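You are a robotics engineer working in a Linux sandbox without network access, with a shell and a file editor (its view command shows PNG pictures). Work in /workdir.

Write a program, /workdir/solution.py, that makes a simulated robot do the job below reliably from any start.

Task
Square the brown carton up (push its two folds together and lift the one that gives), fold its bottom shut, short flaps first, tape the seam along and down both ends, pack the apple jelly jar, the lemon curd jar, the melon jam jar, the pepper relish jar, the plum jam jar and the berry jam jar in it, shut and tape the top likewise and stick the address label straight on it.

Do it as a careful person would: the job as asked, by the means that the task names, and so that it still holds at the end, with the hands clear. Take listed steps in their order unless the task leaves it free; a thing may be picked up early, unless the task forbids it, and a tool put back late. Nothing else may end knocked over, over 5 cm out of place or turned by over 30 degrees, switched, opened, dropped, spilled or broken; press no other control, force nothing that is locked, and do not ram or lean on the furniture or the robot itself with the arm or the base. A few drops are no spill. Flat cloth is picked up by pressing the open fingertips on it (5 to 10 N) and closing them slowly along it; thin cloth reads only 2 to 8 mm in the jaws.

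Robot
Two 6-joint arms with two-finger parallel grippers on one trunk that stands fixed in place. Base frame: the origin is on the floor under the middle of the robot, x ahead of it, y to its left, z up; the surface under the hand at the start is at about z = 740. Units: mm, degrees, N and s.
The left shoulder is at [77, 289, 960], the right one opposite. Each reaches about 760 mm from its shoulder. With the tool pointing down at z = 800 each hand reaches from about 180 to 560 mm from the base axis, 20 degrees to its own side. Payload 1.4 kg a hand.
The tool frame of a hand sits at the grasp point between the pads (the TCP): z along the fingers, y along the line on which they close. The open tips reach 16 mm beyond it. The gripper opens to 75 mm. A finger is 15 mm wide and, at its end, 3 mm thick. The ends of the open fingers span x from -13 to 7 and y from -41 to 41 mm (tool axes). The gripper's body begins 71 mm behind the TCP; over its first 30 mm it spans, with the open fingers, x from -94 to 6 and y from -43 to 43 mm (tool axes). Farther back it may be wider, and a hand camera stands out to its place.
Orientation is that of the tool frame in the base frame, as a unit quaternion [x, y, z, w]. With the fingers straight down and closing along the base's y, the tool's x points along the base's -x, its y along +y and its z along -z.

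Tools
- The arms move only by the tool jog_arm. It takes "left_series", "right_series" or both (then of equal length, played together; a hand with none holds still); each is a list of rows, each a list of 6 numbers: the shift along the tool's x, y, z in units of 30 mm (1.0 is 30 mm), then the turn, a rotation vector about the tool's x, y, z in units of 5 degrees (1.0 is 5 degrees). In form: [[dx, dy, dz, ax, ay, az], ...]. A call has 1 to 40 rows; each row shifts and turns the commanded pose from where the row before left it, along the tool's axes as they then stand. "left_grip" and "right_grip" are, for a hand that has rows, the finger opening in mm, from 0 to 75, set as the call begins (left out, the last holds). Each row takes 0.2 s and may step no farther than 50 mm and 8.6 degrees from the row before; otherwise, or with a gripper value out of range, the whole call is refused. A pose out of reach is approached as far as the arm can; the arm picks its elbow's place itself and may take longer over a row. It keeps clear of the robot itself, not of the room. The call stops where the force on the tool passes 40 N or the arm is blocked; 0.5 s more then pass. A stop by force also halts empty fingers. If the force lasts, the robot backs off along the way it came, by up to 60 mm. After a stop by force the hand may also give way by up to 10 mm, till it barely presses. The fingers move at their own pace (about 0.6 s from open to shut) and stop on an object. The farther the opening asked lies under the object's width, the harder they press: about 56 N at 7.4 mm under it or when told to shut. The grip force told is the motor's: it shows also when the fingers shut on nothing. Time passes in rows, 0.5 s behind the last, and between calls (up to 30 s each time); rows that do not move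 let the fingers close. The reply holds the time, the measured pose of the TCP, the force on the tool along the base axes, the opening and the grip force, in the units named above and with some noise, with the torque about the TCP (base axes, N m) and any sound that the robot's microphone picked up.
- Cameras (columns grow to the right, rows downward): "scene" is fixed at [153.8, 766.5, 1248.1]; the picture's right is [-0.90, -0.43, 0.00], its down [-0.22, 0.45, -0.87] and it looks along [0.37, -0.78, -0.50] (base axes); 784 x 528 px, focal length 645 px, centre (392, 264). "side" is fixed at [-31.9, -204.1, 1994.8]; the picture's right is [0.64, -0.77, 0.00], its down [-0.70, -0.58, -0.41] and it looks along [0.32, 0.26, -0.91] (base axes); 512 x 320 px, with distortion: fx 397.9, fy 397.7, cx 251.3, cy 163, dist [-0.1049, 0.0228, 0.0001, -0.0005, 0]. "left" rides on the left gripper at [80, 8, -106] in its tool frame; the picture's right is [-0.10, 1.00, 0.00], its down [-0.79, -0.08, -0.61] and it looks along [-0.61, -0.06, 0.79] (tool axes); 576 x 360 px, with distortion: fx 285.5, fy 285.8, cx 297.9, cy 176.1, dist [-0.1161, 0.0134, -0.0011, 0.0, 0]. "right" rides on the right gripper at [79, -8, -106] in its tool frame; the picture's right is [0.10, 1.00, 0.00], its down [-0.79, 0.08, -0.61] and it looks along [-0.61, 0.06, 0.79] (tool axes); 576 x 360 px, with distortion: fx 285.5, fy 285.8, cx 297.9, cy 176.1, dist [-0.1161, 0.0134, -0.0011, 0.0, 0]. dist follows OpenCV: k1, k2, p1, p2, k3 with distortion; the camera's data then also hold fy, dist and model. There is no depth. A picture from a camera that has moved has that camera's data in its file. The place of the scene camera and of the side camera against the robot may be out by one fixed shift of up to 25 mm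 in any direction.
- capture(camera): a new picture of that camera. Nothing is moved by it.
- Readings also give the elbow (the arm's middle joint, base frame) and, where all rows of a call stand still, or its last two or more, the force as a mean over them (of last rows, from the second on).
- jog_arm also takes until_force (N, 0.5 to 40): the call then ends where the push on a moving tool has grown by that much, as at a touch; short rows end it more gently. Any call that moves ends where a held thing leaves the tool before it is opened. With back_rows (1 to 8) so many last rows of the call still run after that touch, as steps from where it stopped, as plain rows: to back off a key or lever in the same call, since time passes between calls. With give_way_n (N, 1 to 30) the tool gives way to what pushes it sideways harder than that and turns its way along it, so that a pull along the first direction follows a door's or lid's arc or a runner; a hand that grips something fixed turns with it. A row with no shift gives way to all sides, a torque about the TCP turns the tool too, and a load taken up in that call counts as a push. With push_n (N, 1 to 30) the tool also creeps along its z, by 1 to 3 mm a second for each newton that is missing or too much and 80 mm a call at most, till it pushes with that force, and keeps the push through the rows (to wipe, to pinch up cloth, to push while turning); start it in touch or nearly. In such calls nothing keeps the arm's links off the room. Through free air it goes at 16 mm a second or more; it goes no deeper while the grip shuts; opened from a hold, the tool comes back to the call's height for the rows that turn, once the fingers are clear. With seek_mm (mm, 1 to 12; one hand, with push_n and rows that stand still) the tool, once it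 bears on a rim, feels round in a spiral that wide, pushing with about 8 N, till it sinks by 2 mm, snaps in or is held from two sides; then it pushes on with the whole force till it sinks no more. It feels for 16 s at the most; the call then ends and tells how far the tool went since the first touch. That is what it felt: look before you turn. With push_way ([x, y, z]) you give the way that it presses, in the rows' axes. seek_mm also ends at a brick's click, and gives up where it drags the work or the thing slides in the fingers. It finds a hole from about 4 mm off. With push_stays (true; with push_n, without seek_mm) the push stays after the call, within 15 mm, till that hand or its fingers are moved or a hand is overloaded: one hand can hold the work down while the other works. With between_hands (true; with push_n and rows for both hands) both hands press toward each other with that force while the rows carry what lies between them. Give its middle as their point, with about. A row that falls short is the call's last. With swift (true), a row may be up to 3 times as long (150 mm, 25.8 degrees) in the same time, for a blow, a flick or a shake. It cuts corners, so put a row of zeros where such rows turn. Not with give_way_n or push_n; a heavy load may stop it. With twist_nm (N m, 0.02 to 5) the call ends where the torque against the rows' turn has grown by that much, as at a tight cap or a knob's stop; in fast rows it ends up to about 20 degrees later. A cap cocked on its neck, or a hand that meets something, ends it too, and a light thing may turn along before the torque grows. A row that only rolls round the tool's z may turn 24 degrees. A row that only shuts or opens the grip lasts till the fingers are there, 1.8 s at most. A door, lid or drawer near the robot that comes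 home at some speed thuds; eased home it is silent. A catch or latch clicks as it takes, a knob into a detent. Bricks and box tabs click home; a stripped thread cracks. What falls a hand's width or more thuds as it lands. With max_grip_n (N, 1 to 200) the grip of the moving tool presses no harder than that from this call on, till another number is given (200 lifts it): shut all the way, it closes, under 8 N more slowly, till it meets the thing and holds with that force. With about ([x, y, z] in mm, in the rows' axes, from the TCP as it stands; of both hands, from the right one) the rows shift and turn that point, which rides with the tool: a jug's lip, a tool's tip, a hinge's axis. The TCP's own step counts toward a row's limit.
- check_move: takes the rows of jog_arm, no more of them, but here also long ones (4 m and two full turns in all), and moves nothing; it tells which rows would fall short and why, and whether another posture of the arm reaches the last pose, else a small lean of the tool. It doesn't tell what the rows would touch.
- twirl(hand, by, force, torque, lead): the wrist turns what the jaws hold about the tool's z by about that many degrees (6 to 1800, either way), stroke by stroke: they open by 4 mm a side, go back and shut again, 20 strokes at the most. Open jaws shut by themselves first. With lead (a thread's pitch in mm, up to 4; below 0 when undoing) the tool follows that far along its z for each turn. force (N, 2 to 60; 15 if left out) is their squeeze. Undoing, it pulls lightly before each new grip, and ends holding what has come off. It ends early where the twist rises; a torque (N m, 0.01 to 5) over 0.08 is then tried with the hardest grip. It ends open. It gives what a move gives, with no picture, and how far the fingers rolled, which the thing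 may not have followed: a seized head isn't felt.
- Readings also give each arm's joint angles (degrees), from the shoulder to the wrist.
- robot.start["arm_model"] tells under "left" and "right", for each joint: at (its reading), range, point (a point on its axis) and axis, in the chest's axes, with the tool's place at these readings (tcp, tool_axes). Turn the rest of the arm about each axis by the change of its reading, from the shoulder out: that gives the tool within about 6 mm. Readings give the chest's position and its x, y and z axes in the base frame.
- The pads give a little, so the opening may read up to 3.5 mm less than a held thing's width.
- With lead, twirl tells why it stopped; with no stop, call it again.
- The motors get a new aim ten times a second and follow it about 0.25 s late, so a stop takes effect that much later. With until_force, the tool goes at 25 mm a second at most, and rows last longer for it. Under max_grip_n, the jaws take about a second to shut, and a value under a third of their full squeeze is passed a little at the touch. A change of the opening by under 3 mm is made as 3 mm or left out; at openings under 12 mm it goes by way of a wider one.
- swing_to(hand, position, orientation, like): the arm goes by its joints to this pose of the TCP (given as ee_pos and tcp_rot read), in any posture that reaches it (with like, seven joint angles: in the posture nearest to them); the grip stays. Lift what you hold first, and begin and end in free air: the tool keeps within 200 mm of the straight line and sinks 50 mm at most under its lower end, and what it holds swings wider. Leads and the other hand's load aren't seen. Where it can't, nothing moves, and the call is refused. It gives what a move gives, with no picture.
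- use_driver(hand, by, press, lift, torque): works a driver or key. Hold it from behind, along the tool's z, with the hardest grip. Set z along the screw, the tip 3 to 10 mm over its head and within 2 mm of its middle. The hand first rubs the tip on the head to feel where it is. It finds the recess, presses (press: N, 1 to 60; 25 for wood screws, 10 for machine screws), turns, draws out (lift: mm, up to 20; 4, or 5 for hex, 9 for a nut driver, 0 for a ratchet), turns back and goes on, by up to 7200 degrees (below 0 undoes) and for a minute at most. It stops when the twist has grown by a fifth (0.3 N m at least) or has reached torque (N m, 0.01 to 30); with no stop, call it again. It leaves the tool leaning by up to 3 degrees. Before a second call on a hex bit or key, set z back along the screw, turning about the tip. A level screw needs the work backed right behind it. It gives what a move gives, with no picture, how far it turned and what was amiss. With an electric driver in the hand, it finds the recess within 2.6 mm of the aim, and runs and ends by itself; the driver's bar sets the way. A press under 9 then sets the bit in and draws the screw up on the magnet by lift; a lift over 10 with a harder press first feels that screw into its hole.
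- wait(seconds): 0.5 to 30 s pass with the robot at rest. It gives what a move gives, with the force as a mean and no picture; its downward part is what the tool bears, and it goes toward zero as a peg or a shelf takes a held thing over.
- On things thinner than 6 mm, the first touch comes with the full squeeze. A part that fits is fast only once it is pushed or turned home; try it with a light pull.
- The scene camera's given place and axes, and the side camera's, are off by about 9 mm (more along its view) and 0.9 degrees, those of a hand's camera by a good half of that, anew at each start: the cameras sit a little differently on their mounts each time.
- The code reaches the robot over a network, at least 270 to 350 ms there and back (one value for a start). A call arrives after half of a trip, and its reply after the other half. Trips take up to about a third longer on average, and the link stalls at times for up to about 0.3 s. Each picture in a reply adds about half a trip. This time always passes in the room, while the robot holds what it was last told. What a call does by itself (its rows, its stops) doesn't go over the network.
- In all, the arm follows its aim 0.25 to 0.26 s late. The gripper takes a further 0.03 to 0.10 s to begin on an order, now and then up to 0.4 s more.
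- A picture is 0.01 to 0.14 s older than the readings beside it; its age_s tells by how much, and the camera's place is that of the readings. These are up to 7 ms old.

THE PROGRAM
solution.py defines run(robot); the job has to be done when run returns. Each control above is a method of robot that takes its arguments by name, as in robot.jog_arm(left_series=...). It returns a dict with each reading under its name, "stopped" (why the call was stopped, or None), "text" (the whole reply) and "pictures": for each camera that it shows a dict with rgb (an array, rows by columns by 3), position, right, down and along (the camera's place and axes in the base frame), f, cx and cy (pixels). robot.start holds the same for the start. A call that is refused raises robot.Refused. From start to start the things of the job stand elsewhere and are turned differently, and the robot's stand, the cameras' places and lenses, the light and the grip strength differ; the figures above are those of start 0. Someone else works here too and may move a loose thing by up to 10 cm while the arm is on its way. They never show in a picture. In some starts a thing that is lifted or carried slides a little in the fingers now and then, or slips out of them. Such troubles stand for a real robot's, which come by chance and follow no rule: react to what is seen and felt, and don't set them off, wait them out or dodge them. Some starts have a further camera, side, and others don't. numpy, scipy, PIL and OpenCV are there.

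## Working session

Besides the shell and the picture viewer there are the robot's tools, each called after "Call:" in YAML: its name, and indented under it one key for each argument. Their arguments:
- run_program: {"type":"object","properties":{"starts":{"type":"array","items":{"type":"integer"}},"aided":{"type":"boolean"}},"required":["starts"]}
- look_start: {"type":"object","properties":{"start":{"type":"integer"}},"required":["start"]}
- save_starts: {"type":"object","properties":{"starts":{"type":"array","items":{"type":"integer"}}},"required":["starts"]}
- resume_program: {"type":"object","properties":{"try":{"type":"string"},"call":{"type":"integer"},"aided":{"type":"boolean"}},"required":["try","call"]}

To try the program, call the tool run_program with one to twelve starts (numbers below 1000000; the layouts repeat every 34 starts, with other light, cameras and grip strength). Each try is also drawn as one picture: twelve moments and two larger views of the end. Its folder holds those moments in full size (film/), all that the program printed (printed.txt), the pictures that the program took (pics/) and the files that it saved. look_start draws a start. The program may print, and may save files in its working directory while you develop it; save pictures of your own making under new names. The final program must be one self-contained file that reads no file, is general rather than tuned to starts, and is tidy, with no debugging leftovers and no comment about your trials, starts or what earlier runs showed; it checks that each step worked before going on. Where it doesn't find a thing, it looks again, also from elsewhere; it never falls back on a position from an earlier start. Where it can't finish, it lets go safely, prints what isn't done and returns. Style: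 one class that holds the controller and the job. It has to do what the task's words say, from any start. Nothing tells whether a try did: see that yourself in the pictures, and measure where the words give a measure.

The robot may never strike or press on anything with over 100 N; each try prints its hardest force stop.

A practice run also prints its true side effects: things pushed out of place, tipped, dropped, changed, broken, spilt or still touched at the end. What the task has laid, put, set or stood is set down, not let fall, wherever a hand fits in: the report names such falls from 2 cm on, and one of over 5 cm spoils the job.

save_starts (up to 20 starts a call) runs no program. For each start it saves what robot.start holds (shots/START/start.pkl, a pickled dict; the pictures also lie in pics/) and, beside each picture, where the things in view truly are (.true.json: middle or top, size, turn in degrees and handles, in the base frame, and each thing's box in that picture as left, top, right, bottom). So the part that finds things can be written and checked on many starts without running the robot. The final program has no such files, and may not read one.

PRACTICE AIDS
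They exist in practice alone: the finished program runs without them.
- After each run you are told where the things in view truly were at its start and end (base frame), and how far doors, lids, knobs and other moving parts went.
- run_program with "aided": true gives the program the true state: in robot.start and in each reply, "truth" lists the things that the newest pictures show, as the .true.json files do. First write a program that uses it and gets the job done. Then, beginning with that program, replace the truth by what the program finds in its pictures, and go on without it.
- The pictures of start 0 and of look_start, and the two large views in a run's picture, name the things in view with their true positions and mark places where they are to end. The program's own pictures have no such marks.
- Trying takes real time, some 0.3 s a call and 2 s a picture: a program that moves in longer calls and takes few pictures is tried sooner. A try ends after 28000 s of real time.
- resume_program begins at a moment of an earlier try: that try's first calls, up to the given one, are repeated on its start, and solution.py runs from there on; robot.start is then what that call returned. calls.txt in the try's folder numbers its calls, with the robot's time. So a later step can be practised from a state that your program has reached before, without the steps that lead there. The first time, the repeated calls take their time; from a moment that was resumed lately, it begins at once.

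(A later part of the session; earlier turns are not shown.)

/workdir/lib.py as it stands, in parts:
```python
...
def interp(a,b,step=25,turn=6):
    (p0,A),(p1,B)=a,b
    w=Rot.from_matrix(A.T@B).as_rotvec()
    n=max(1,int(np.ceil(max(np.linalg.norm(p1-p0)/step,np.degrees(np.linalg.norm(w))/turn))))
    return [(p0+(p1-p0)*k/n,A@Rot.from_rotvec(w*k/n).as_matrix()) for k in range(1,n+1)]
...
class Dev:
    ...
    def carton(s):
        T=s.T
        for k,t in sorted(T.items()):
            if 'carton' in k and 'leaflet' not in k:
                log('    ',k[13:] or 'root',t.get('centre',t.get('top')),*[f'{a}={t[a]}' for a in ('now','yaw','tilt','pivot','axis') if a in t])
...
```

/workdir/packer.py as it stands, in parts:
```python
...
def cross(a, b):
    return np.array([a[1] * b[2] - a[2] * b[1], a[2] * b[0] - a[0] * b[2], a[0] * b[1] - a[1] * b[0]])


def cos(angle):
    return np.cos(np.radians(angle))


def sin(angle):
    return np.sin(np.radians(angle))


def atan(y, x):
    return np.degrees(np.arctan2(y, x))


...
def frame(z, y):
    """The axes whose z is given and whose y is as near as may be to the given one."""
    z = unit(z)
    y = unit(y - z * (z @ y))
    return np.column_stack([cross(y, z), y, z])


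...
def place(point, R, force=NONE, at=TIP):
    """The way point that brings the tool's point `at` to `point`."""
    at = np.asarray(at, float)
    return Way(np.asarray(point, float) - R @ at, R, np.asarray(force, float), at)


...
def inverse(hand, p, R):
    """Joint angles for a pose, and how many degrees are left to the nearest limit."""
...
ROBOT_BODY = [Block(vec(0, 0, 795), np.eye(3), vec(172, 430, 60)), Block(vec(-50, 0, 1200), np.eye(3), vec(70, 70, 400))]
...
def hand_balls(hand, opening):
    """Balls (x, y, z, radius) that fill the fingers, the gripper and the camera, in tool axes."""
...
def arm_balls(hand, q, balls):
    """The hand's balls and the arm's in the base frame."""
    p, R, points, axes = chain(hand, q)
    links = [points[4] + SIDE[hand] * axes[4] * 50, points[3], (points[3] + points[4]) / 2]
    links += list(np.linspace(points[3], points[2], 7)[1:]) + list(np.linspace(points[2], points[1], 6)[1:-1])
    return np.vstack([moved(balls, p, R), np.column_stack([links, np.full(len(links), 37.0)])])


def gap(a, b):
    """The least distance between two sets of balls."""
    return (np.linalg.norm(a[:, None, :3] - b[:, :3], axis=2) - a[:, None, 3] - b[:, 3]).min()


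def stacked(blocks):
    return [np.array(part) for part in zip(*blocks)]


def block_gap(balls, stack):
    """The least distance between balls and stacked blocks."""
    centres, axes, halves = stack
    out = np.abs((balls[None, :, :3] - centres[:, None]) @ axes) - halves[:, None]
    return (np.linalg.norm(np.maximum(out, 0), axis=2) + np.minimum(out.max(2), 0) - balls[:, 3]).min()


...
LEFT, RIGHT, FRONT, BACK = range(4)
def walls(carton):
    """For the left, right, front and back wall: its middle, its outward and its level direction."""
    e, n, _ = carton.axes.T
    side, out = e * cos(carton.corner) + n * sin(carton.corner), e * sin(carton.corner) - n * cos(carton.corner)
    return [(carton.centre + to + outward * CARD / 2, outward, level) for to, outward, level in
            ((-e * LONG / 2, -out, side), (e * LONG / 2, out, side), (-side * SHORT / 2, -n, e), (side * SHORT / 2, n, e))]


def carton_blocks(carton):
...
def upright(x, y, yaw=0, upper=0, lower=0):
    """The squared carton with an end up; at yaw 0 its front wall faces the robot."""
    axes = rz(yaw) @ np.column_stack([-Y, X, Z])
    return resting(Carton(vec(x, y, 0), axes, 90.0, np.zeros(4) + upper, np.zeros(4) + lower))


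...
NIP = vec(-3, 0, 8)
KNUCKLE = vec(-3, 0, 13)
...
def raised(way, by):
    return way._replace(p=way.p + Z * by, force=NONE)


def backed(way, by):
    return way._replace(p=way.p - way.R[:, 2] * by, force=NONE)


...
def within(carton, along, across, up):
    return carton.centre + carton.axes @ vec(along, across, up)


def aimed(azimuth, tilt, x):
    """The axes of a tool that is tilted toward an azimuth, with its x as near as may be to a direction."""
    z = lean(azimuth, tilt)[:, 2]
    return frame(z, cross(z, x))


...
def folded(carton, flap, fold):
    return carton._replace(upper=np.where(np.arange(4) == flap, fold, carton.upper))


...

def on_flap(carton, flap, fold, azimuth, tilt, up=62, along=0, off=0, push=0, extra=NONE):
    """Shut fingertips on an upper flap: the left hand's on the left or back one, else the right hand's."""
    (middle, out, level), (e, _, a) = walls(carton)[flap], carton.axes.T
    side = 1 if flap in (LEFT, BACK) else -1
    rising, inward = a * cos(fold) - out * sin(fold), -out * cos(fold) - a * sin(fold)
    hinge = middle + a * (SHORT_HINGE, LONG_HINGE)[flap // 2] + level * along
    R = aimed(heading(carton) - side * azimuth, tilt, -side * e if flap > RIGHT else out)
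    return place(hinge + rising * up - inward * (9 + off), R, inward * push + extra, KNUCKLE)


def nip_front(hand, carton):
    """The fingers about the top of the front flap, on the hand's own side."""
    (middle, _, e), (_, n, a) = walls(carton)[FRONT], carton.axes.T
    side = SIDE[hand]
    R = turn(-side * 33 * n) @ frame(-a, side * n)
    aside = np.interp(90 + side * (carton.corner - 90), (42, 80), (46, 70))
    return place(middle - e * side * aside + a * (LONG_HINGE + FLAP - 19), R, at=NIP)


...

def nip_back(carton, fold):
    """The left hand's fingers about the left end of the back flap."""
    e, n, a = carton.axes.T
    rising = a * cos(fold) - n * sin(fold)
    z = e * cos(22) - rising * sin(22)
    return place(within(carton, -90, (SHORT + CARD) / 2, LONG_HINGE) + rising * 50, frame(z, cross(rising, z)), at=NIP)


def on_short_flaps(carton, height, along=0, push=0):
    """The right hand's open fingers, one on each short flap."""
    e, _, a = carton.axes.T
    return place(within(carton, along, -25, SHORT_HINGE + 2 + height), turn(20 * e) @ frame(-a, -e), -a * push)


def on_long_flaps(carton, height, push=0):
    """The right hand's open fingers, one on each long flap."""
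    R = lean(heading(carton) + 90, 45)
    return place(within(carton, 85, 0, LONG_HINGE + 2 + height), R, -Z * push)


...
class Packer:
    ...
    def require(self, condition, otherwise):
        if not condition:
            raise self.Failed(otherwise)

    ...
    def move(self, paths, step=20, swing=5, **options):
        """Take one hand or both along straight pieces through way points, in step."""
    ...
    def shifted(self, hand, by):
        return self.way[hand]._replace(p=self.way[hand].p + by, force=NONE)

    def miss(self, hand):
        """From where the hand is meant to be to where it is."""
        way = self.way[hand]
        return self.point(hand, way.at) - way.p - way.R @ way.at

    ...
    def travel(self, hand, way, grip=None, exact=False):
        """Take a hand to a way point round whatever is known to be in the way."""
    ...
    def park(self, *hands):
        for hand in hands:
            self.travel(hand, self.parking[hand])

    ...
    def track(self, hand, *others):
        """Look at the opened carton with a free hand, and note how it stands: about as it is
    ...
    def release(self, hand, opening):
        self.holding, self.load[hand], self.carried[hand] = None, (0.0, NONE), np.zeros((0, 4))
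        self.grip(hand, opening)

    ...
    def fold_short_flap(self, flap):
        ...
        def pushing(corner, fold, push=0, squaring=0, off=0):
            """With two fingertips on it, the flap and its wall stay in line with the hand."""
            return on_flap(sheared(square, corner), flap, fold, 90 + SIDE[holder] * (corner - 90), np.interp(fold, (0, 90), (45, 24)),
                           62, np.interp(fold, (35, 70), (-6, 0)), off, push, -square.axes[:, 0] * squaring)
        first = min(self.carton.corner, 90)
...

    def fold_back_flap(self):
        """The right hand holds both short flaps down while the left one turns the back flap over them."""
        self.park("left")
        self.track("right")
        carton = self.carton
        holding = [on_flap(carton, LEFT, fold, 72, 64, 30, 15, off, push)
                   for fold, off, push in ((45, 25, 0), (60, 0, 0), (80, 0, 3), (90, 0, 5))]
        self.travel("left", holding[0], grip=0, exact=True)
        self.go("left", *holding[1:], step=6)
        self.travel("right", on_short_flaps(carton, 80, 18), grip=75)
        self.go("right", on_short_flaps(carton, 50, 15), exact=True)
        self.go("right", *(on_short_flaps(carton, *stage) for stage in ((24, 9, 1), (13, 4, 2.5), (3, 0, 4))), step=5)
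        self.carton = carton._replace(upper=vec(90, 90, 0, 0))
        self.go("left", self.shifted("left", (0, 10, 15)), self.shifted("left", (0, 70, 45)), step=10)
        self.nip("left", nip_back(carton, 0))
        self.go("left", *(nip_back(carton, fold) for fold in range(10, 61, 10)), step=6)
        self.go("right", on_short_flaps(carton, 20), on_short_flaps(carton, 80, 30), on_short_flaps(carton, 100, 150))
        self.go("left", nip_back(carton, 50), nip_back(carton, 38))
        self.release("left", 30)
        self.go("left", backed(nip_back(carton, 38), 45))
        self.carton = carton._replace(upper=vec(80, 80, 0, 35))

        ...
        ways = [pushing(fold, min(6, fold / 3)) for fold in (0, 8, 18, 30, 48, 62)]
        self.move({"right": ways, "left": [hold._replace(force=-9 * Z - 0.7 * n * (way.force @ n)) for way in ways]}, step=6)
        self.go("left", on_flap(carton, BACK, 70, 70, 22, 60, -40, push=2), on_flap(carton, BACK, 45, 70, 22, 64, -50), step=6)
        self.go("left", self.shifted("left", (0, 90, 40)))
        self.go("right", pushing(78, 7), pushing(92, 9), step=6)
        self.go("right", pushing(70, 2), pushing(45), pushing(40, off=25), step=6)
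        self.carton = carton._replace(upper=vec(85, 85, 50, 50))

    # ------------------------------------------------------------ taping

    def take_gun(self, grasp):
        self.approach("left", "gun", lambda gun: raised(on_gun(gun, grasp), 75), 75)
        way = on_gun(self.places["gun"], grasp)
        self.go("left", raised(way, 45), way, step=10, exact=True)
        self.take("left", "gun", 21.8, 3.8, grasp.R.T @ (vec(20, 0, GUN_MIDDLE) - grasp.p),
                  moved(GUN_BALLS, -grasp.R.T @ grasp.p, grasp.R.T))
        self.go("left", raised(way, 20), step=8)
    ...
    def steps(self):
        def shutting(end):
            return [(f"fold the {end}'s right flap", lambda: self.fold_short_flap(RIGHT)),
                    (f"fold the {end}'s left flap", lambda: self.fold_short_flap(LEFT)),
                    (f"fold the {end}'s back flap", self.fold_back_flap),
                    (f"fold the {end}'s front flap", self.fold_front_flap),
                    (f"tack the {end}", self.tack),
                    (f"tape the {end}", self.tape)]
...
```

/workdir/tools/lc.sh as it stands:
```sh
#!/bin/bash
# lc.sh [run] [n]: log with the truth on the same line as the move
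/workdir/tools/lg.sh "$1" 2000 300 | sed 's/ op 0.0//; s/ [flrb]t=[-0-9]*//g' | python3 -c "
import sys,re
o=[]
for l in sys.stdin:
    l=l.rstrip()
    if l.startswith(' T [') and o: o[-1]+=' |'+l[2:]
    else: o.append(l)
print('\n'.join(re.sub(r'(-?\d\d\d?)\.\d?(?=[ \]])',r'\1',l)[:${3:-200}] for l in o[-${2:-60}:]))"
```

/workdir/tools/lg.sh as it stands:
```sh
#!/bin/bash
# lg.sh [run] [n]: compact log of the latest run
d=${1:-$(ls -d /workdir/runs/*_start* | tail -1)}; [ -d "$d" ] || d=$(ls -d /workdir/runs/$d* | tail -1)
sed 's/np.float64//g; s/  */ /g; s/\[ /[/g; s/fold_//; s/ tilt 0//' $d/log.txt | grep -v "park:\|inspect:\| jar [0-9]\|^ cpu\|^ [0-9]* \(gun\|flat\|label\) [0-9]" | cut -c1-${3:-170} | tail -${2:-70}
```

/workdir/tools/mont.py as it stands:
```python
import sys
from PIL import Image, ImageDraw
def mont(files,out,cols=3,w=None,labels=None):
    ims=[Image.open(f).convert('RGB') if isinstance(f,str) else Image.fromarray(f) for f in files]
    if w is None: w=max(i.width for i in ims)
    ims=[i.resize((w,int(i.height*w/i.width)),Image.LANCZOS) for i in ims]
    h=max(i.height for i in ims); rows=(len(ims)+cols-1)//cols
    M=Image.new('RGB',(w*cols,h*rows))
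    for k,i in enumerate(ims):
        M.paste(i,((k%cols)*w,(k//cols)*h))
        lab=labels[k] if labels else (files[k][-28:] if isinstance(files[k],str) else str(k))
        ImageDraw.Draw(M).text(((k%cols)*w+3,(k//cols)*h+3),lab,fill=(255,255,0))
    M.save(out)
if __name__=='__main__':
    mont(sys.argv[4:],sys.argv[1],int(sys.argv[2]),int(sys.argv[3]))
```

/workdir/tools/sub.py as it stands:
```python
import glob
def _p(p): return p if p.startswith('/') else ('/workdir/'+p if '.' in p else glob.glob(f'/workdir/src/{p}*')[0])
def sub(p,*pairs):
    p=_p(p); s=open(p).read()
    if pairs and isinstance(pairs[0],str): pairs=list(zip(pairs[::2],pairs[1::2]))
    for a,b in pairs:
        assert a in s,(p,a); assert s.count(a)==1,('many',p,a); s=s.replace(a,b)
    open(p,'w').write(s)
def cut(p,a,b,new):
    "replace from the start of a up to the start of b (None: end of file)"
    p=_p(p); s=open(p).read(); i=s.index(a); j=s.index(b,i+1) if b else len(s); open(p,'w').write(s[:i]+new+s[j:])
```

View /workdir/tmp/m.png

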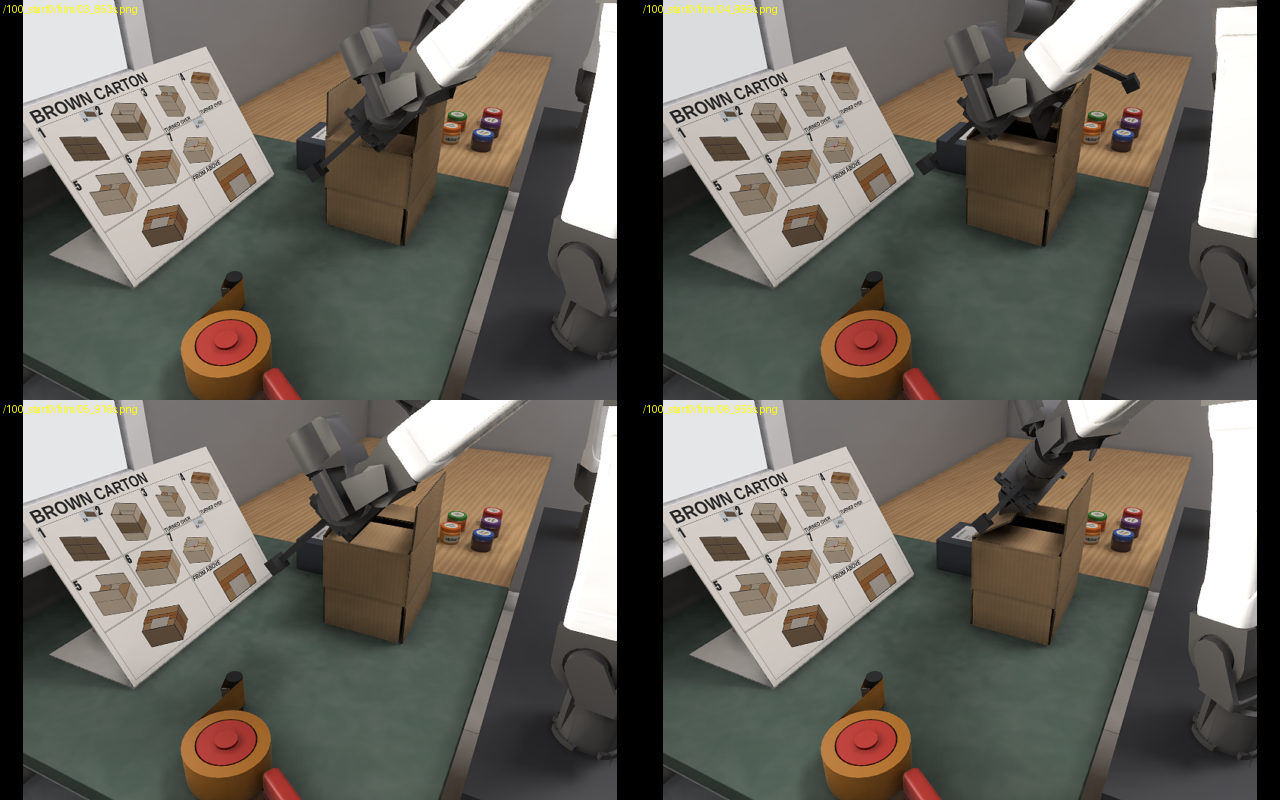

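```bash
cd /workdir; cat > tmp/long.py <<'E'
import sys; sys.path.insert(0,'/workdir')
from packer import *
np.set_printoptions(precision=0,suppress=True,linewidth=200)
def nb(carton,fold,dl=22,r=50,flip=1,e0=-90):
    e,n,a=carton.axes.T; rising=a*cos(fold)-n*sin(fold); z=e*cos(dl)-rising*sin(dl)
    return place(within(carton,e0,77,51.5)+rising*r,frame(z,flip*cross(rising,z)),at=NIP)
def pf(carton,fold,along,tilt,flip,r=62):
    e,n,a=carton.axes.T; rising=a*cos(fold)+n*sin(fold); inw=n*cos(fold)-a*sin(fold)
    z=n*sin(tilt)-a*cos(tilt)
    return place(within(carton,along,-77,51.5)+rising*r-inw*9,frame(z,-e*flip),at=KNUCKLE)
def A(h,w,op):
    q,m=inverse(h,w.p,w.R); return arm_balls(h,q,hand_balls(h,op)),m,q
for x in (380,450):
  c=upright(x,-20)
  print('x',x)
  for dl in (12,22,30):
    for flip in (1,-1):
        print(' L dl',dl,flip,[(f,round(A('left',nb(c,f,dl,flip=flip),3)[1]),round(min(block_gap(A('left',nb(c,f,dl,flip=flip),3)[0],stacked([carton_blocks(folded(c,FRONT,g))[7]])) for g in (0,20,40,60)))) for f in (0,30,60,75)])
  for fb in (60,):
    L=A('left',nb(c,fb),3)[0]
    for along,op in ((-10,50),(-25,50),(-40,50),(-40,30),(-55,50)):
      for t0,t1 in ((35,15),(25,10),(15,5)):
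        out=[]
        for f in (0,30,60,90):
            R,m,q=A('right',pf(c,f,along,np.interp(f,(0,90),(t0,t1)),1),op)
            out.append((round(m),round(gap(L,R)),round(block_gap(R[:-3],stacked(ROBOT_BODY))),round(block_gap(R[2:],stacked([carton_blocks(folded(c,BACK,fb))[10]]))),round(block_gap(R[2:],stacked([carton_blocks(folded(c,FRONT,f))[7]])))))
        print(' R',along,op,t0,t1,out)
E
python tmp/long.py
```

```text
x 380
 L dl 12 1 [(0, 13, 75), (30, 18, 45), (60, 22, 18), (75, 10, 18)]
 L dl 12 -1 [(0, -4, 74), (30, 5, 48), (60, 16, 34), (75, 18, 34)]
 L dl 22 1 [(0, 23, 76), (30, 30, 43), (60, 26, 10), (75, 11, 10)]
 L dl 22 -1 [(0, 8, 75), (30, 12, 46), (60, 19, 29), (75, 17, 29)]
 L dl 30 1 [(0, 31, 77), (30, 40, 39), (60, 24, 2), (75, 13, 0)]
 L dl 30 -1 [(0, 12, 76), (30, 14, 44), (60, 20, 24), (75, 17, 24)]
 R -10 50 35 15 [(31, 76, 111, 106, 8), (28, 63, 127, 74, 14), (25, 46, 121, 40, 17), (24, 42, 116, 19, 18)]
 R -10 50 25 10 [(23, 73, 123, 104, 6), (20, 60, 123, 72, 12), (18, 45, 118, 39, 17), (18, 43, 114, 15, 18)]
 R -10 50 15 5 [(15, 66, 124, 101, 3), (11, 57, 118, 70, 10), (10, 46, 114, 37, 16), (12, 45, 112, 12, 18)]
 R -25 50 35 15 [(30, 62, 108, 106, 8), (26, 51, 125, 74, 14), (24, 32, 119, 40, 17), (22, 27, 115, 19, 18)]
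 R -25 50 25 10 [(22, 62, 121, 104, 6), (18, 48, 121, 72, 12), (16, 31, 116, 39, 17), (16, 29, 113, 15, 18)]
 R -25 50 15 5 [(14, 55, 122, 101, 3), (10, 45, 117, 70, 10), (8, 32, 113, 37, 16), (10, 31, 111, 12, 18)]
 R -40 50 35 15 [(28, 48, 105, 106, 8), (25, 39, 123, 74, 14), (22, 18, 117, 40, 17), (20, 13, 113, 19, 18)]
 R -40 50 25 10 [(20, 48, 118, 104, 6), (16, 37, 119, 72, 12), (14, 18, 114, 39, 17), (14, 15, 112, 15, 18)]
 R -40 50 15 5 [(12, 46, 120, 101, 3), (8, 35, 115, 70, 10), (6, 19, 112, 37, 16), (7, 18, 110, 12, 18)]
 R -40 30 35 15 [(28, 57, 105, 106, 8), (25, 48, 123, 74, 14), (22, 27, 117, 40, 17), (20, 23, 113, 19, 18)]
 R -40 30 25 10 [(20, 57, 118, 104, 6), (16, 45, 119, 72, 12), (14, 27, 114, 39, 17), (14, 24, 112, 15, 18)]
 R -40 30 15 5 [(12, 52, 120, 101, 3), (8, 42, 115, 70, 10), (6, 28, 112, 37, 16), (7, 27, 110, 12, 18)]
 R -55 50 35 15 [(27, 34, 100, 106, 8), (23, 25, 121, 74, 14), (20, 6, 116, 40, 17), (18, -1, 112, 19, 18)]
 R -55 50 25 10 [(19, 34, 114, 104, 6), (14, 23, 117, 72, 12), (12, 6, 113, 39, 17), (12, 1, 111, 15, 18)]
 R -55 50 15 5 [(10, 34, 118, 101, 3), (5, 22, 113, 70, 10), (3, 7, 111, 37, 16), (4, 6, 110, 12, 18)]
x 450
 L dl 12 1 [(0, 13, 75), (30, 17, 45), (60, 20, 18), (75, 20, 18)]
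 L dl 12 -1 [(0, 0, 74), (30, 7, 48), (60, 16, 34), (75, 17, 34)]
 L dl 22 1 [(0, 22, 76), (30, 28, 43), (60, 33, 10), (75, 21, 10)]
 L dl 22 -1 [(0, 11, 75), (30, 14, 46), (60, 20, 29), (75, 24, 29)]
 L dl 30 1 [(0, 18, 77), (30, 37, 39), (60, 40, 2), (75, 21, 0)]
 L dl 30 -1 [(0, 14, 76), (30, 16, 44), (60, 21, 24), (75, 24, 24)]
 R -10 50 35 15 [(32, 76, 127, 106, 8), (25, 63, 119, 74, 14), (19, 46, 114, 40, 17), (14, 42, 111, 19, 18)]
 R -10 50 25 10 [(23, 73, 121, 104, 6), (16, 60, 115, 72, 12), (10, 45, 111, 39, 17), (6, 43, 110, 15, 18)]
 R -10 50 15 5 [(11, 66, 116, 101, 3), (3, 57, 111, 70, 10), (-6, 46, 111, 37, 16), (-10, 46, 113, 12, 17)]
 R -25 50 35 15 [(30, 62, 124, 106, 8), (23, 51, 117, 74, 14), (16, 32, 112, 40, 17), (11, 27, 110, 19, 18)]
 R -25 50 25 10 [(22, 62, 119, 104, 6), (14, 48, 113, 72, 12), (7, 31, 110, 39, 17), (1, 29, 111, 15, 18)]
 R -25 50 15 5 [(9, 55, 114, 101, 3), (0, 45, 110, 70, 10), (-11, 34, 111, 39, 15), (-16, 35, 113, 12, 13)]
 R -40 50 35 15 [(28, 48, 122, 106, 8), (20, 39, 116, 74, 14), (13, 18, 111, 40, 17), (7, 13, 110, 19, 18)]
 R -40 50 25 10 [(20, 48, 117, 104, 6), (11, 37, 112, 72, 12), (2, 18, 110, 39, 17), (-10, 17, 112, 15, 16)]
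 R -40 50 15 5 [(7, 46, 113, 101, 3), (-7, 35, 110, 70, 10), (-19, 23, 111, 42, 15), (-25, 25, 113, 14, 10)]
 R -40 30 35 15 [(28, 57, 122, 106, 8), (20, 48, 116, 74, 14), (13, 27, 111, 40, 17), (7, 23, 110, 19, 18)]
 R -40 30 25 10 [(20, 57, 117, 104, 6), (11, 45, 112, 72, 12), (2, 27, 110, 39, 17), (-10, 26, 112, 15, 16)]
 R -40 30 15 5 [(7, 52, 113, 101, 3), (-7, 42, 110, 70, 10), (-19, 32, 111, 42, 15), (-25, 35, 113, 14, 10)]
 R -55 50 35 15 [(26, 34, 120, 106, 8), (18, 25, 114, 74, 14), (9, 6, 110, 40, 17), (0, -1, 111, 19, 18)]
 R -55 50 25 10 [(17, 34, 116, 104, 6), (8, 23, 111, 72, 12), (-9, 6, 111, 40, 16), (-18, 7, 112, 16, 12)]
 R -55 50 15 5 [(3, 34, 111, 101, 3), (-12, 25, 110, 72, 11), (-28, 13, 111, 46, 14), (-33, 16, 113, 17, 6)]
```

```bash
cd /workdir; python - <<'E' && tools/go.sh "upto=10,strict=True,verbose=2,split=True" && echo ok
import sys; sys.path.insert(0,'tools')
from sub import *
cut('70','''    def fold_back_flap(self):''','''    # ------------------------------------------------------------ taping''','''    def hold_short_flaps(self):
        """The left hand presses the left flap down, and the right one's open fingers take over both short flaps."""
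        carton = self.carton
        holding = [on_flap(carton, LEFT, fold, 72, 64, 30, 15, off, push)
                   for fold, off, push in ((45, 25, 0), (60, 0, 0), (80, 0, 3), (90, 0, 5))]
        self.travel("left", holding[0], grip=0, exact=True)
        self.go("left", *holding[1:], step=6)
        self.travel("right", on_short_flaps(carton, 80, 18), grip=75)
        self.go("right", on_short_flaps(carton, 50, 15), exact=True)
        self.go("right", *(on_short_flaps(carton, *stage) for stage in ((24, 9, 1), (13, 4, 2.5), (3, 0, 4))), step=5)
        self.carton = carton._replace(upper=vec(90, 90, 0, 0))
        self.go("left", self.shifted("left", (0, 10, 15)), self.shifted("left", (0, 70, 45)), step=10)

    def fold_long_flaps(self):
        """The left hand turns the back flap over the short ones and holds the carton by it,
        while the right hand pushes the front flap down."""
        self.park("left")
        self.track("right")
        self.hold_short_flaps()
        carton, n = self.carton, self.carton.axes[:, 1]
        self.nip("left", nip_back(carton, 0))
        self.go("left", *(nip_back(carton, fold, fold / 25) for fold in range(8, 65, 8)), step=6)
        hold = self.way["left"]

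        def pushing(fold, push=0, off=0):
            return on_flap(carton, FRONT, fold, 0, np.interp(fold, (0, 90), (35, 22)), 62, -35, off, push)
        self.go("right", on_short_flaps(carton, 20), on_short_flaps(carton, 105, 15))
        self.go("right", raised(pushing(0, off=22), 38), pushing(0, off=22), grip=50, exact=True)
        for stage in ((0, 1), (8, 3), (18, 5), (30, 5.5), (48, 6), (65, 6), (80, 6), (92, 8)):
            way = pushing(*stage)
            self.move({"right": [way], "left": [hold._replace(force=hold.force - 0.8 * n * (way.force @ n))]}, step=6)
        self.require(self.miss("right")[2] < 10, "the front flap does not go down")
        self.go("right", pushing(70, 2), pushing(45), pushing(40, off=25), step=6)
        self.carton = carton._replace(upper=vec(89, 89, 50, 64))
        self.travel("right", on_long_flaps(carton, 62), grip=75, exact=True)
        self.go("right", *(on_long_flaps(carton, *stage) for stage in ((40, 1), (28, 3), (19, 5))), step=5)
        self.release("left", 22)
        self.go("left", backed(hold, 50))
        self.go("right", *(on_long_flaps(carton, *stage) for stage in ((12, 8), (5, 10), (0, 12))), step=5)
        self.require(abs(self.miss("right")[2]) < 12, "the long flaps do not go down")
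        self.go("right", on_long_flaps(carton, 15, 4), on_long_flaps(carton, 35), on_long_flaps(carton, 62), step=8)
        self.carton = carton._replace(upper=vec(89, 89, 50, 50))

''')
sub('39','''def nip_back(carton, fold):''','''def nip_back(carton, fold, press=0):''','''    z = e * cos(22) - rising * sin(22)
    return place(within(carton, -90, (SHORT + CARD) / 2, LONG_HINGE) + rising * 50, frame(z, cross(rising, z)), at=NIP)''','''    z = e * cos(20) - rising * sin(20)
    return place(within(carton, -90, (SHORT + CARD) / 2, LONG_HINGE) + rising * 50, frame(z, cross(rising, z)), -a * press, NIP)''')
sub('80','''                    (f"fold the {end}'s back flap", self.fold_back_flap),
                    (f"fold the {end}'s front flap", self.fold_front_flap),
''','''                    (f"fold the {end}'s long flaps", self.fold_long_flaps),
''')
E
```

```text
ok
```

Call:
resume_program:
  try: "100_start0"
  call: 345
  aided: true

```text
start 0: the program ran to its end; ended at 937 s after 70 calls; force stops 0; side effects: parcel back bottom is still touched; parcel front bottom is still touched; picture: runs/101_start0/film.png
truly, at the start (base frame, mm): brown carton middle [380.0, 230.0, 742.0], turned -90.0 degrees; apple jelly jar middle [265.0, -85.0, 761.0], turned -99.0 degrees; brown carton inside top [335.0, 230.0, 818.0], turned -90.0 degrees; lemon curd jar middle [234.0, -181.0, 761.0], turned -174.0 degrees; melon jam jar middle [347.0, -85.0, 761.0], turned -81.0 degrees; pepper relish jar middle [356.0, -225.0, 761.0], turned -9.0 degrees; plum jam jar middle [450.0, -66.0, 761.0], turned -143.0 degrees; berry jam jar middle [552.0, 11.0, 761.0], turned 52.0 degrees; address label middle [550.0, -160.0, 815.0], turned -90.0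 degrees; brown carton back bottom flap middle [291.0, 80.0, 751.0], turned to 0.0 degrees (shut 90.0, open 0.0); brown carton back wall middle [380.0, 80.0, 751.0], turned to 178.0 degrees (shut 90.0, open 0.0); brown carton right bottom flap middle [295.0, 50.0, 744.0], turned to -0.0 degrees (shut 90.0, open 0.0); brown carton right wall middle [380.0, 50.0, 744.0], turned to 2.0 degrees (shut 90.0, open 0.0); brown carton front bottom flap middle [291.0, 230.0, 742.0], turned to 0.0 degrees (shut 90.0, open 0.0); brown carton back top flap middle [469.0, 80.0, 751.0], turned to 0.0 degrees (shut 90.0, open 0.0); brown carton left bottom flap middle [295.0, 260.0, 748.0], turned to 0.0 degrees (shut 90.0, open 0.0)
truly, at the end (base frame, mm): brown carton middle [327.0, -29.0, 866.0], turned -88.0 degrees; apple jelly jar middle [366.0, -499.0, 761.0], turned 151.0 degrees; brown carton inside top [404.0, -26.0, 911.0], turned -88.0 degrees; melon jam jar middle [363.0, -413.0, 761.0], turned -131.0 degrees; pepper relish jar middle [286.0, -572.0, 761.0], turned -38.0 degrees; plum jam jar middle [279.0, -496.0, 761.0], turned 86.0 degrees; berry jam jar middle [281.0, -402.0, 761.0], turned 62.0 degrees; address label middle [550.0, -160.0, 815.0], turned -90.0 degrees; brown carton front bottom flap middle [362.0, -28.0, 932.0], turned to 66.9 degrees (shut 90.0, open 0.0); brown carton left bottom flap middle [400.0, 39.0, 914.0], turned to 89.1 degrees (shut 90.0, open 0.0); brown carton left wall middle [400.0, 77.0, 866.0], turned to 87.4 degrees (shut 90.0, open 0.0); brown carton back bottom flap middle [446.0, -31.0, 933.0], turned to 64.7 degrees (shut 90.0, open 0.0); brown carton right bottom flap middle [408.0, -98.0, 914.0], turned to 89.0 degrees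 (shut 90.0, open 0.0); brown carton back wall middle [481.0, -30.0, 866.0], turned to 92.6 degrees (shut 90.0, open 0.0); brown carton left top flap middle [400.0, 77.0, 781.0], turned to -0.2 degrees (shut 90.0, open 0.0); brown carton right wall middle [408.0, -136.0, 866.0], turned to 87.4 degrees (shut 90.0, open 0.0)
truly, parts that move: brown carton back bottom flap turns from 90 (shut) to 0 (open) degrees: 0 at the start, 0 to 64.8 on the way, 64.7 at the end; brown carton back wall turns from 90 (shut) to 0 (open) degrees: 178 at the start, 89.7 to 178 on the way, 92.6 at the end; brown carton right bottom flap turns from 90 (shut) to 0 (open) degrees: -0 at the start, -0 to 126.5 on the way, 89 at the end; brown carton right wall turns from 90 (shut) to 0 (open) degrees: 2 at the start, 2 to 90.3 on the way, 87.4 at the end; brown carton front bottom flap turns from 90 (shut) to 0 (open) degrees: 0 at the start, -1 to 66.9 on the way, 66.9 at the end; brown carton back top flap turns from 90 (shut) to 0 (open) degrees: 0 at the start, 0 to 0 on the way, 0 at the end; brown carton left bottom flap turns from 90 (shut) to 0 (open) degrees: 0 at the start, 0 to 134.7 on the way, 89.1 at the end; brown carton right top flap turns from 90 (shut) to 0 (open) degrees: 0.4 at the start, 0.4 to 0.4 on the way, 0.4 at the end
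```

```bash
cd /workdir; tools/lc.sh "" 200 150 | awk 'NR>20'
```

```text
 371 nip:1691 l [475 61 966] miss [-0.2 0.1 -1.8] op 32.0
 372 take:1442 l [475 61 966] miss [-0.3 -0.3 -1.8] op 2.6
 372 take left carton's flap 2.6 miss [-0.3 -0.3 -1.8]
 373 long_flaps:1746 l [467 62 965] miss [-1.6 1.5 -1.7] op 2.6 | [400 -28 865] yaw 1.1 corner 87 bb=7 fb=0 lb=97 rb=96
 375 long_flaps:1746 l [459 64 965 ] miss [-2.8 2.6 -1.1] op 2.6 | [398 -27 866] yaw 1.4 corner 87 bb=14 fb=0 lb=98 rb=96
 377 long_flaps:1746 l [453 64 962] miss [-2.7 3. -1. ] op 2.6 | [398 -27 866] yaw 1.4 corner 87 bb=22 fb=0 lb=98 rb=96
 379 long_flaps:1746 l [446 64 959] miss [-2.9 3.1 -1.2] op 2.6 | [398 -27 865] yaw 1.6 corner 87 bb=30 fb=0 lb=98 rb=96
 381 long_flaps:1746 l [441 64 955] miss [-2.9 3. -0.9] op 2.6 | [398 -27 865] yaw 1.6 corner 87 bb=39 fb=0 lb=98 rb=96
 383 long_flaps:1746 l [435 64 951 ] miss [-3. 3.3 -0.5] op 2.6 | [398 -27 866 ] yaw 1.6 corner 87 bb=46 fb=0 lb=98 rb=97
 385 long_flaps:1746 l [431 64 945] miss [-2.9 3.3 -0.7] op 2.6 | [398 -27 865] yaw 1.4 corner 87 bb=55 fb=0 lb=98 rb=97
 387 long_flaps:1746 l [427 64 939] miss [-3.5 3.6 -0.8] op 2.6 | [398 -27 866 ] yaw 1.7 corner 87 bb=64 fb=0 lb=98 rb=97
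 389 long_flaps:1751 r [375 -30 931] miss [0.5 -0.2 -4.4] op 74 | [398 -27 865] yaw 1.7 corner 87 bb=64 fb=0 lb=96 rb=96
 391 long_flaps:1751 r [376 -46 1024] miss [0.8 -1.2 3.6] op 74 | [398 -26 865] yaw 1.8 corner 87 bb=64 fb=0 lb=96 rb=96
 393 long_flaps:1752 r [290 9.3 1016] miss [-1.5 1.5 -1.6] op 49 | [398 -26 865] yaw 1.7 corner 87 bb=64 fb=0 lb=96 rb=96
 395 long_flaps:1752 r [290 8.9 980] miss [-1.4 1. 0.6] op 49 | [398 -26 865] yaw 1.7 corner 87 bb=64 fb=0 lb=96 rb=96
 397 long_flaps:1752 r [291 8.5 980] miss [-0.7 0.7 0.6] op 49 | [398 -26 865] yaw 1.7 corner 87 bb=64 fb=0 lb=96 rb=96
 399 long_flaps:1755 r [318 9.3 984] miss [4.4 1.2 4.8] op 49 l [427 63 938] miss [-3.6 2.9 -1.2] op 2.6 | [398 -26 865] yaw 1.7 tilt 1 corner 87 bb=6
 401 long_flaps:1755 r [332 7.5 988] miss [10 -0.8 7.7] op 49 l [427 63 938] miss [-3.9 2.1 -1.1] op 2.6 | [397 -27 865] yaw 1.4 tilt 1 corner 87 bb=6
 403 long_flaps:1755 r [341 7.1 987 ] miss [7.7 -1.3 7.3] op 49 l [427 62 939 ] miss [-4. 1.9 -1. ] op 2.6 | [397 -28 865] yaw 1.6 tilt 1 corner 87 bb
 405 long_flaps:1755 r [348 7.5 985] miss [2.2 -1.1 9.1] op 49 l [426 62 938] miss [-4.3 1.7 -1. ] op 2.6 | [397 -28 865] yaw 1.6 tilt 1 corner 87 bb=
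 407 long_flaps:1755 r [351 8.2 967] miss [-11 -0.7 1.3] op 50 l [427 63 938] miss [-3.3 2.5 -1.1] op 2.6 | [399 -27 865] yaw 1.9 corner 87 bb=65 fb=1
 409 long_flaps:1755 r [360 8.5 963] miss [-14 -0.5 11] op 49 l [428 63 938] miss [-2.5 3. -1.6] op 2.6 | [400 -27 865] yaw 2.3 corner 87 bb=65 fb=28 
 411 long_flaps:1755 r [377 9.4 947] miss [-4.4 0.3 9.8] op 49 l [428 63 938] miss [-2.5 3. -1.5] op 2.6 | [400 -27 865] yaw 2.3 corner 87 bb=65 fb=66
 413 long_flaps:1755 r [378 9.7 946] miss [-6.7 0.5 21] op 49 l [428 63 938 ] miss [-2.8 3. -1.9] op 2.6 | [400 -27 865] yaw 2.3 corner 87 bb=65 fb=67
 414 TROUBLE fold the bottom's long flaps the front flap does not go down
 at ['long_flaps:1756', 'require:924']
 T trouble [400 -27 865] yaw 2.3 corner 87 bb=65 fb=67 lb=89 rb=89
```

```bash
cd /workdir; tools/lc.sh "" 12 250 | head -9 | cut -c20-70,105-; python tools/mont.py tmp/m.png 2 640 runs/101_start0/film/09*.png runs/101_start0/film/10*.png runs/101_start0/film/11*.png $(ls runs/101_start0/pics/*right.png | tail -1)
```

```text
2 r [291 8.5 980] miss [-0.7 0.7 0.6] op 49 | [398 b=0 lb=96 rb=96
5 r [318 9.3 984] miss [4.4 1.2 4.8] op 49 l [427 6 | [398 -26 865] yaw 1.7 tilt 1 corner 87 bb=64 fb=1 lb=96 rb=96
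5 r [332 7.5 988] miss [10 -0.8 7.7] op 49 l [427 6 | [397 -27 865] yaw 1.4 tilt 1 corner 87 bb=64 fb=1 lb=96 rb=96
5 r [341 7.1 987 ] miss [7.7 -1.3 7.3] op 49 l [427.6 | [397 -28 865] yaw 1.6 tilt 1 corner 87 bb=64 fb=6 lb=95 rb=96
5 r [348 7.5 985] miss [2.2 -1.1 9.1] op 49 l [426 6 | [397 -28 865] yaw 1.6 tilt 1 corner 87 bb=65 fb=12 lb=95 rb=96
5 r [351 8.2 967] miss [-11 -0.7 1.3] op 50 l [427 6 | [399 -27 865] yaw 1.9 corner 87 bb=65 fb=17 lb=95 rb=96
5 r [360 8.5 963] miss [-14 -0.5 11] op 49 l [428 6| [400 -27 865] yaw 2.3 corner 87 bb=65 fb=28 lb=95 rb=95
5 r [377 9.4 947] miss [-4.4 0.3 9.8] op 49 l [428  | [400 -27 865] yaw 2.3 corner 87 bb=65 fb=66 lb=95 rb=95
5 r [378 9.7 946] miss [-6.7 0.5 21] op 49 l [428 6 | [400 -27 865] yaw 2.3 corner 87 bb=65 fb=67 lb=89 rb=89
```

View /workdir/runs/101_start0/film.png

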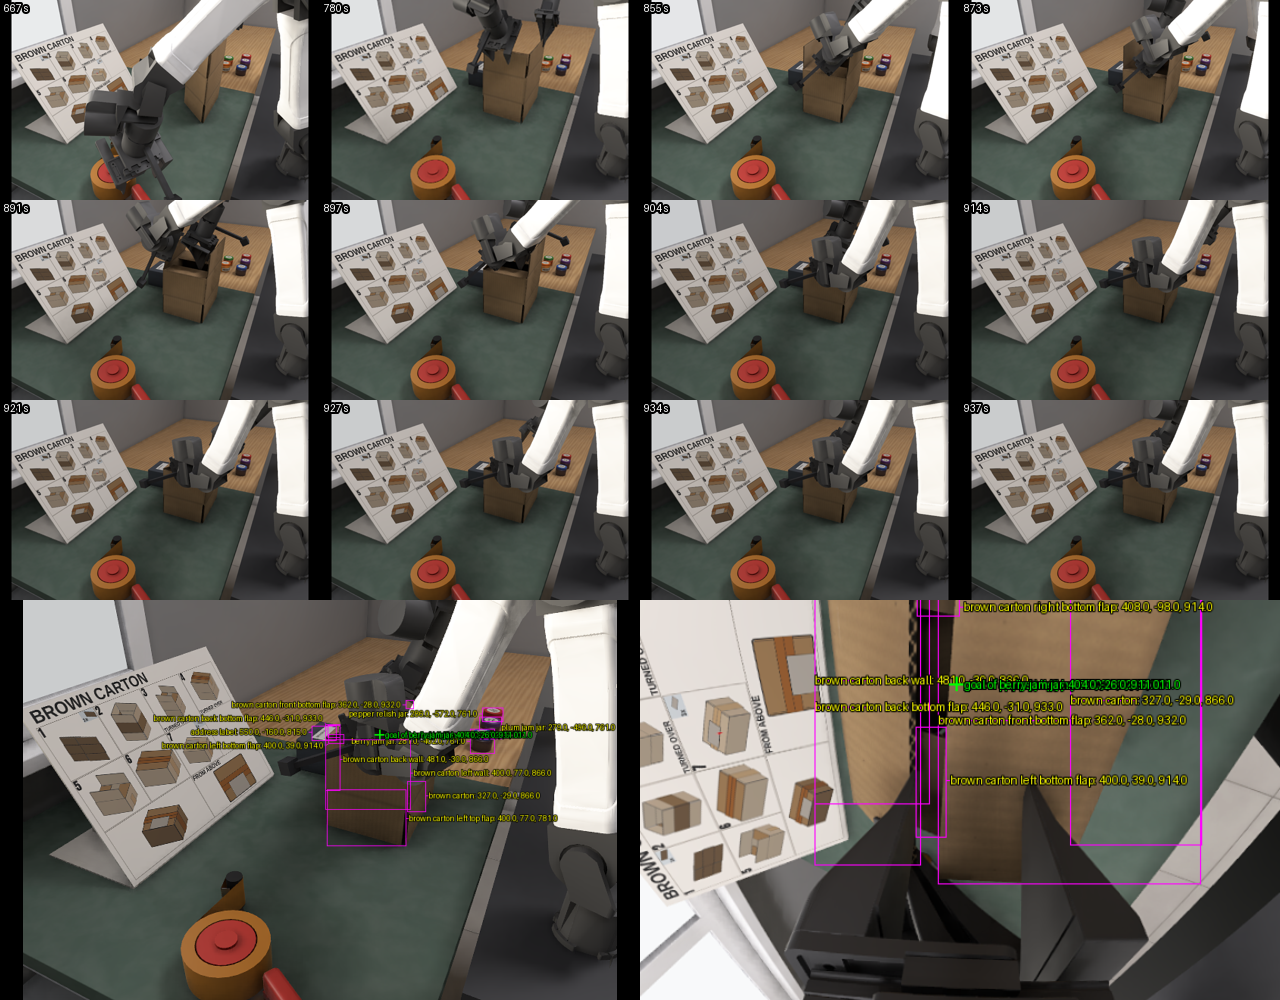

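```bash
cd /workdir; python - <<'E' && tools/go.sh "upto=10,strict=True,verbose=2,split=True" && echo ok
import sys; sys.path.insert(0,'tools')
from sub import *
cut('39','''def on_flap(''','''def nip_front''','''def on_flap(carton, flap, fold, tilt, up=62, along=0, off=0, push=0, extra=NONE, slant=0):
    """Fingertips on an upper flap, side by side along its crease."""
    (middle, out, level), a = walls(carton)[flap], carton.axes[:, 2]
    rising, inward = a * cos(fold) - out * sin(fold), -out * cos(fold) - a * sin(fold)
    hinge = middle + a * (SHORT_HINGE, LONG_HINGE)[flap // 2] + level * along
    R = aimed(atan(-out[1], -out[0]) + slant, tilt, out)
    return place(hinge + rising * up - inward * (9 + off), R, inward * push + extra, KNUCKLE)


''')
sub('70','''flap, fold, 90 + SIDE[holder] * (corner - 90), np.interp(fold, (0, 90), (45, 24)),
                           62, np''','''flap, fold, np.interp(fold, (0, 90), (45, 24)), 62,
                           np''',
'''on_flap(carton, LEFT, fold, 72, 64, 30, 15, off, push)''','''on_flap(carton, LEFT, fold, 64, 30, 15, off, push, slant=20)''',
'''FRONT, fold, 0, np.interp''','''FRONT, fold, np.interp''')
E
```

```text
ok
```

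Call:
resume_program:
  try: "100_start0"
  call: 345
  aided: true

```text
start 0: the program ran to its end; ended at 1122 s after 188 calls; force stops 0; side effects: parcel gun is still touched; picture: runs/102_start0/film.png
truly, at the start (base frame, mm): brown carton middle [380.0, 230.0, 742.0], turned -90.0 degrees; apple jelly jar middle [265.0, -85.0, 761.0], turned -99.0 degrees; brown carton inside top [335.0, 230.0, 818.0], turned -90.0 degrees; lemon curd jar middle [234.0, -181.0, 761.0], turned -174.0 degrees; melon jam jar middle [347.0, -85.0, 761.0], turned -81.0 degrees; pepper relish jar middle [356.0, -225.0, 761.0], turned -9.0 degrees; plum jam jar middle [450.0, -66.0, 761.0], turned -143.0 degrees; berry jam jar middle [552.0, 11.0, 761.0], turned 52.0 degrees; address label middle [550.0, -160.0, 815.0], turned -90.0 degrees; brown carton back bottom flap middle [291.0, 80.0, 751.0], turned to 0.0 degrees (shut 90.0, open 0.0); brown carton back wall middle [380.0, 80.0, 751.0], turned to 178.0 degrees (shut 90.0, open 0.0); brown carton right bottom flap middle [295.0, 50.0, 744.0], turned to -0.0 degrees (shut 90.0, open 0.0); brown carton right wall middle [380.0, 50.0, 744.0], turned to 2.0 degrees (shut 90.0, open 0.0); brown carton front bottom flap middle [291.0, 230.0, 742.0], turned to 0.0 degrees (shut 90.0, open 0.0); brown carton back top flap middle [469.0, 80.0, 751.0], turned to 0.0 degrees (shut 90.0, open 0.0); brown carton left bottom flap middle [295.0, 260.0, 748.0], turned to 0.0 degrees (shut 90.0, open 0.0)
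truly, at the end (base frame, mm): brown carton middle [376.0, -130.0, 934.0], turned -110.0 degrees; apple jelly jar middle [366.0, -499.0, 761.0], turned 151.0 degrees; lemon curd jar middle [443.0, -419.0, 761.0], turned 96.0 degrees; melon jam jar middle [363.0, -413.0, 761.0], turned -131.0 degrees; pepper relish jar middle [286.0, -572.0, 761.0], turned -38.0 degrees; plum jam jar middle [279.0, -496.0, 761.0], turned 86.0 degrees; berry jam jar middle [281.0, -402.0, 761.0], turned 62.0 degrees; address label middle [550.0, -160.0, 815.0], turned -90.0 degrees; red tape gun middle [435.0, -201.0, 1110.0], turned -71.0 degrees; brown carton front top flap middle [335.0, -107.0, 858.0], turned to -1.3 degrees (shut 90.0, open 0.0); brown carton left top flap middle [437.0, -30.0, 833.0], turned to -0.2 degrees (shut 90.0, open 0.0); brown carton left wall middle [475.0, -52.0, 905.0], turned to 87.4 degrees (shut 90.0, open 0.0); brown carton left bottom flap middle [482.0, -99.0, 942.0], turned to 89.6 degrees (shut 90.0, open 0.0); brown carton front bottom flap middle [432.0, -153.0, 959.0], turned to 86.9 degrees (shut 90.0, open 0.0); brown carton back top flap middle [457.0, -150.0, 781.0], turned to 6.7 degrees (shut 90.0, open 0.0); brown carton right bottom flap middle [438.0, -229.0, 927.0], turned to 89.4 degrees (shut 90.0, open 0.0)
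truly, parts that move: brown carton back bottom flap turns from 90 (shut) to 0 (open) degrees: 0 at the start, 0 to 90.3 on the way, 51.1 at the end; brown carton back wall turns from 90 (shut) to 0 (open) degrees: 178 at the start, 92.4 to 178 on the way, 92.6 at the end; brown carton right bottom flap turns from 90 (shut) to 0 (open) degrees: -0 at the start, -0 to 96.2 on the way, 89.4 at the end; brown carton right wall turns from 90 (shut) to 0 (open) degrees: 2 at the start, 2 to 87.5 on the way, 87.4 at the end; brown carton front bottom flap turns from 90 (shut) to 0 (open) degrees: 0 at the start, -0.6 to 90.3 on the way, 86.9 at the end; brown carton back top flap turns from 90 (shut) to 0 (open) degrees: 0 at the start, 0 to 6.7 on the way, 6.7 at the end; brown carton left bottom flap turns from 90 (shut) to 0 (open) degrees: 0 at the start, 0 to 111.4 on the way, 89.6 at the end; brown carton left wall turns from 90 (shut) to 0 (open) degrees: 87.4 at the start, 87.4 to 87.6 on the way, 87.4 at the end
```

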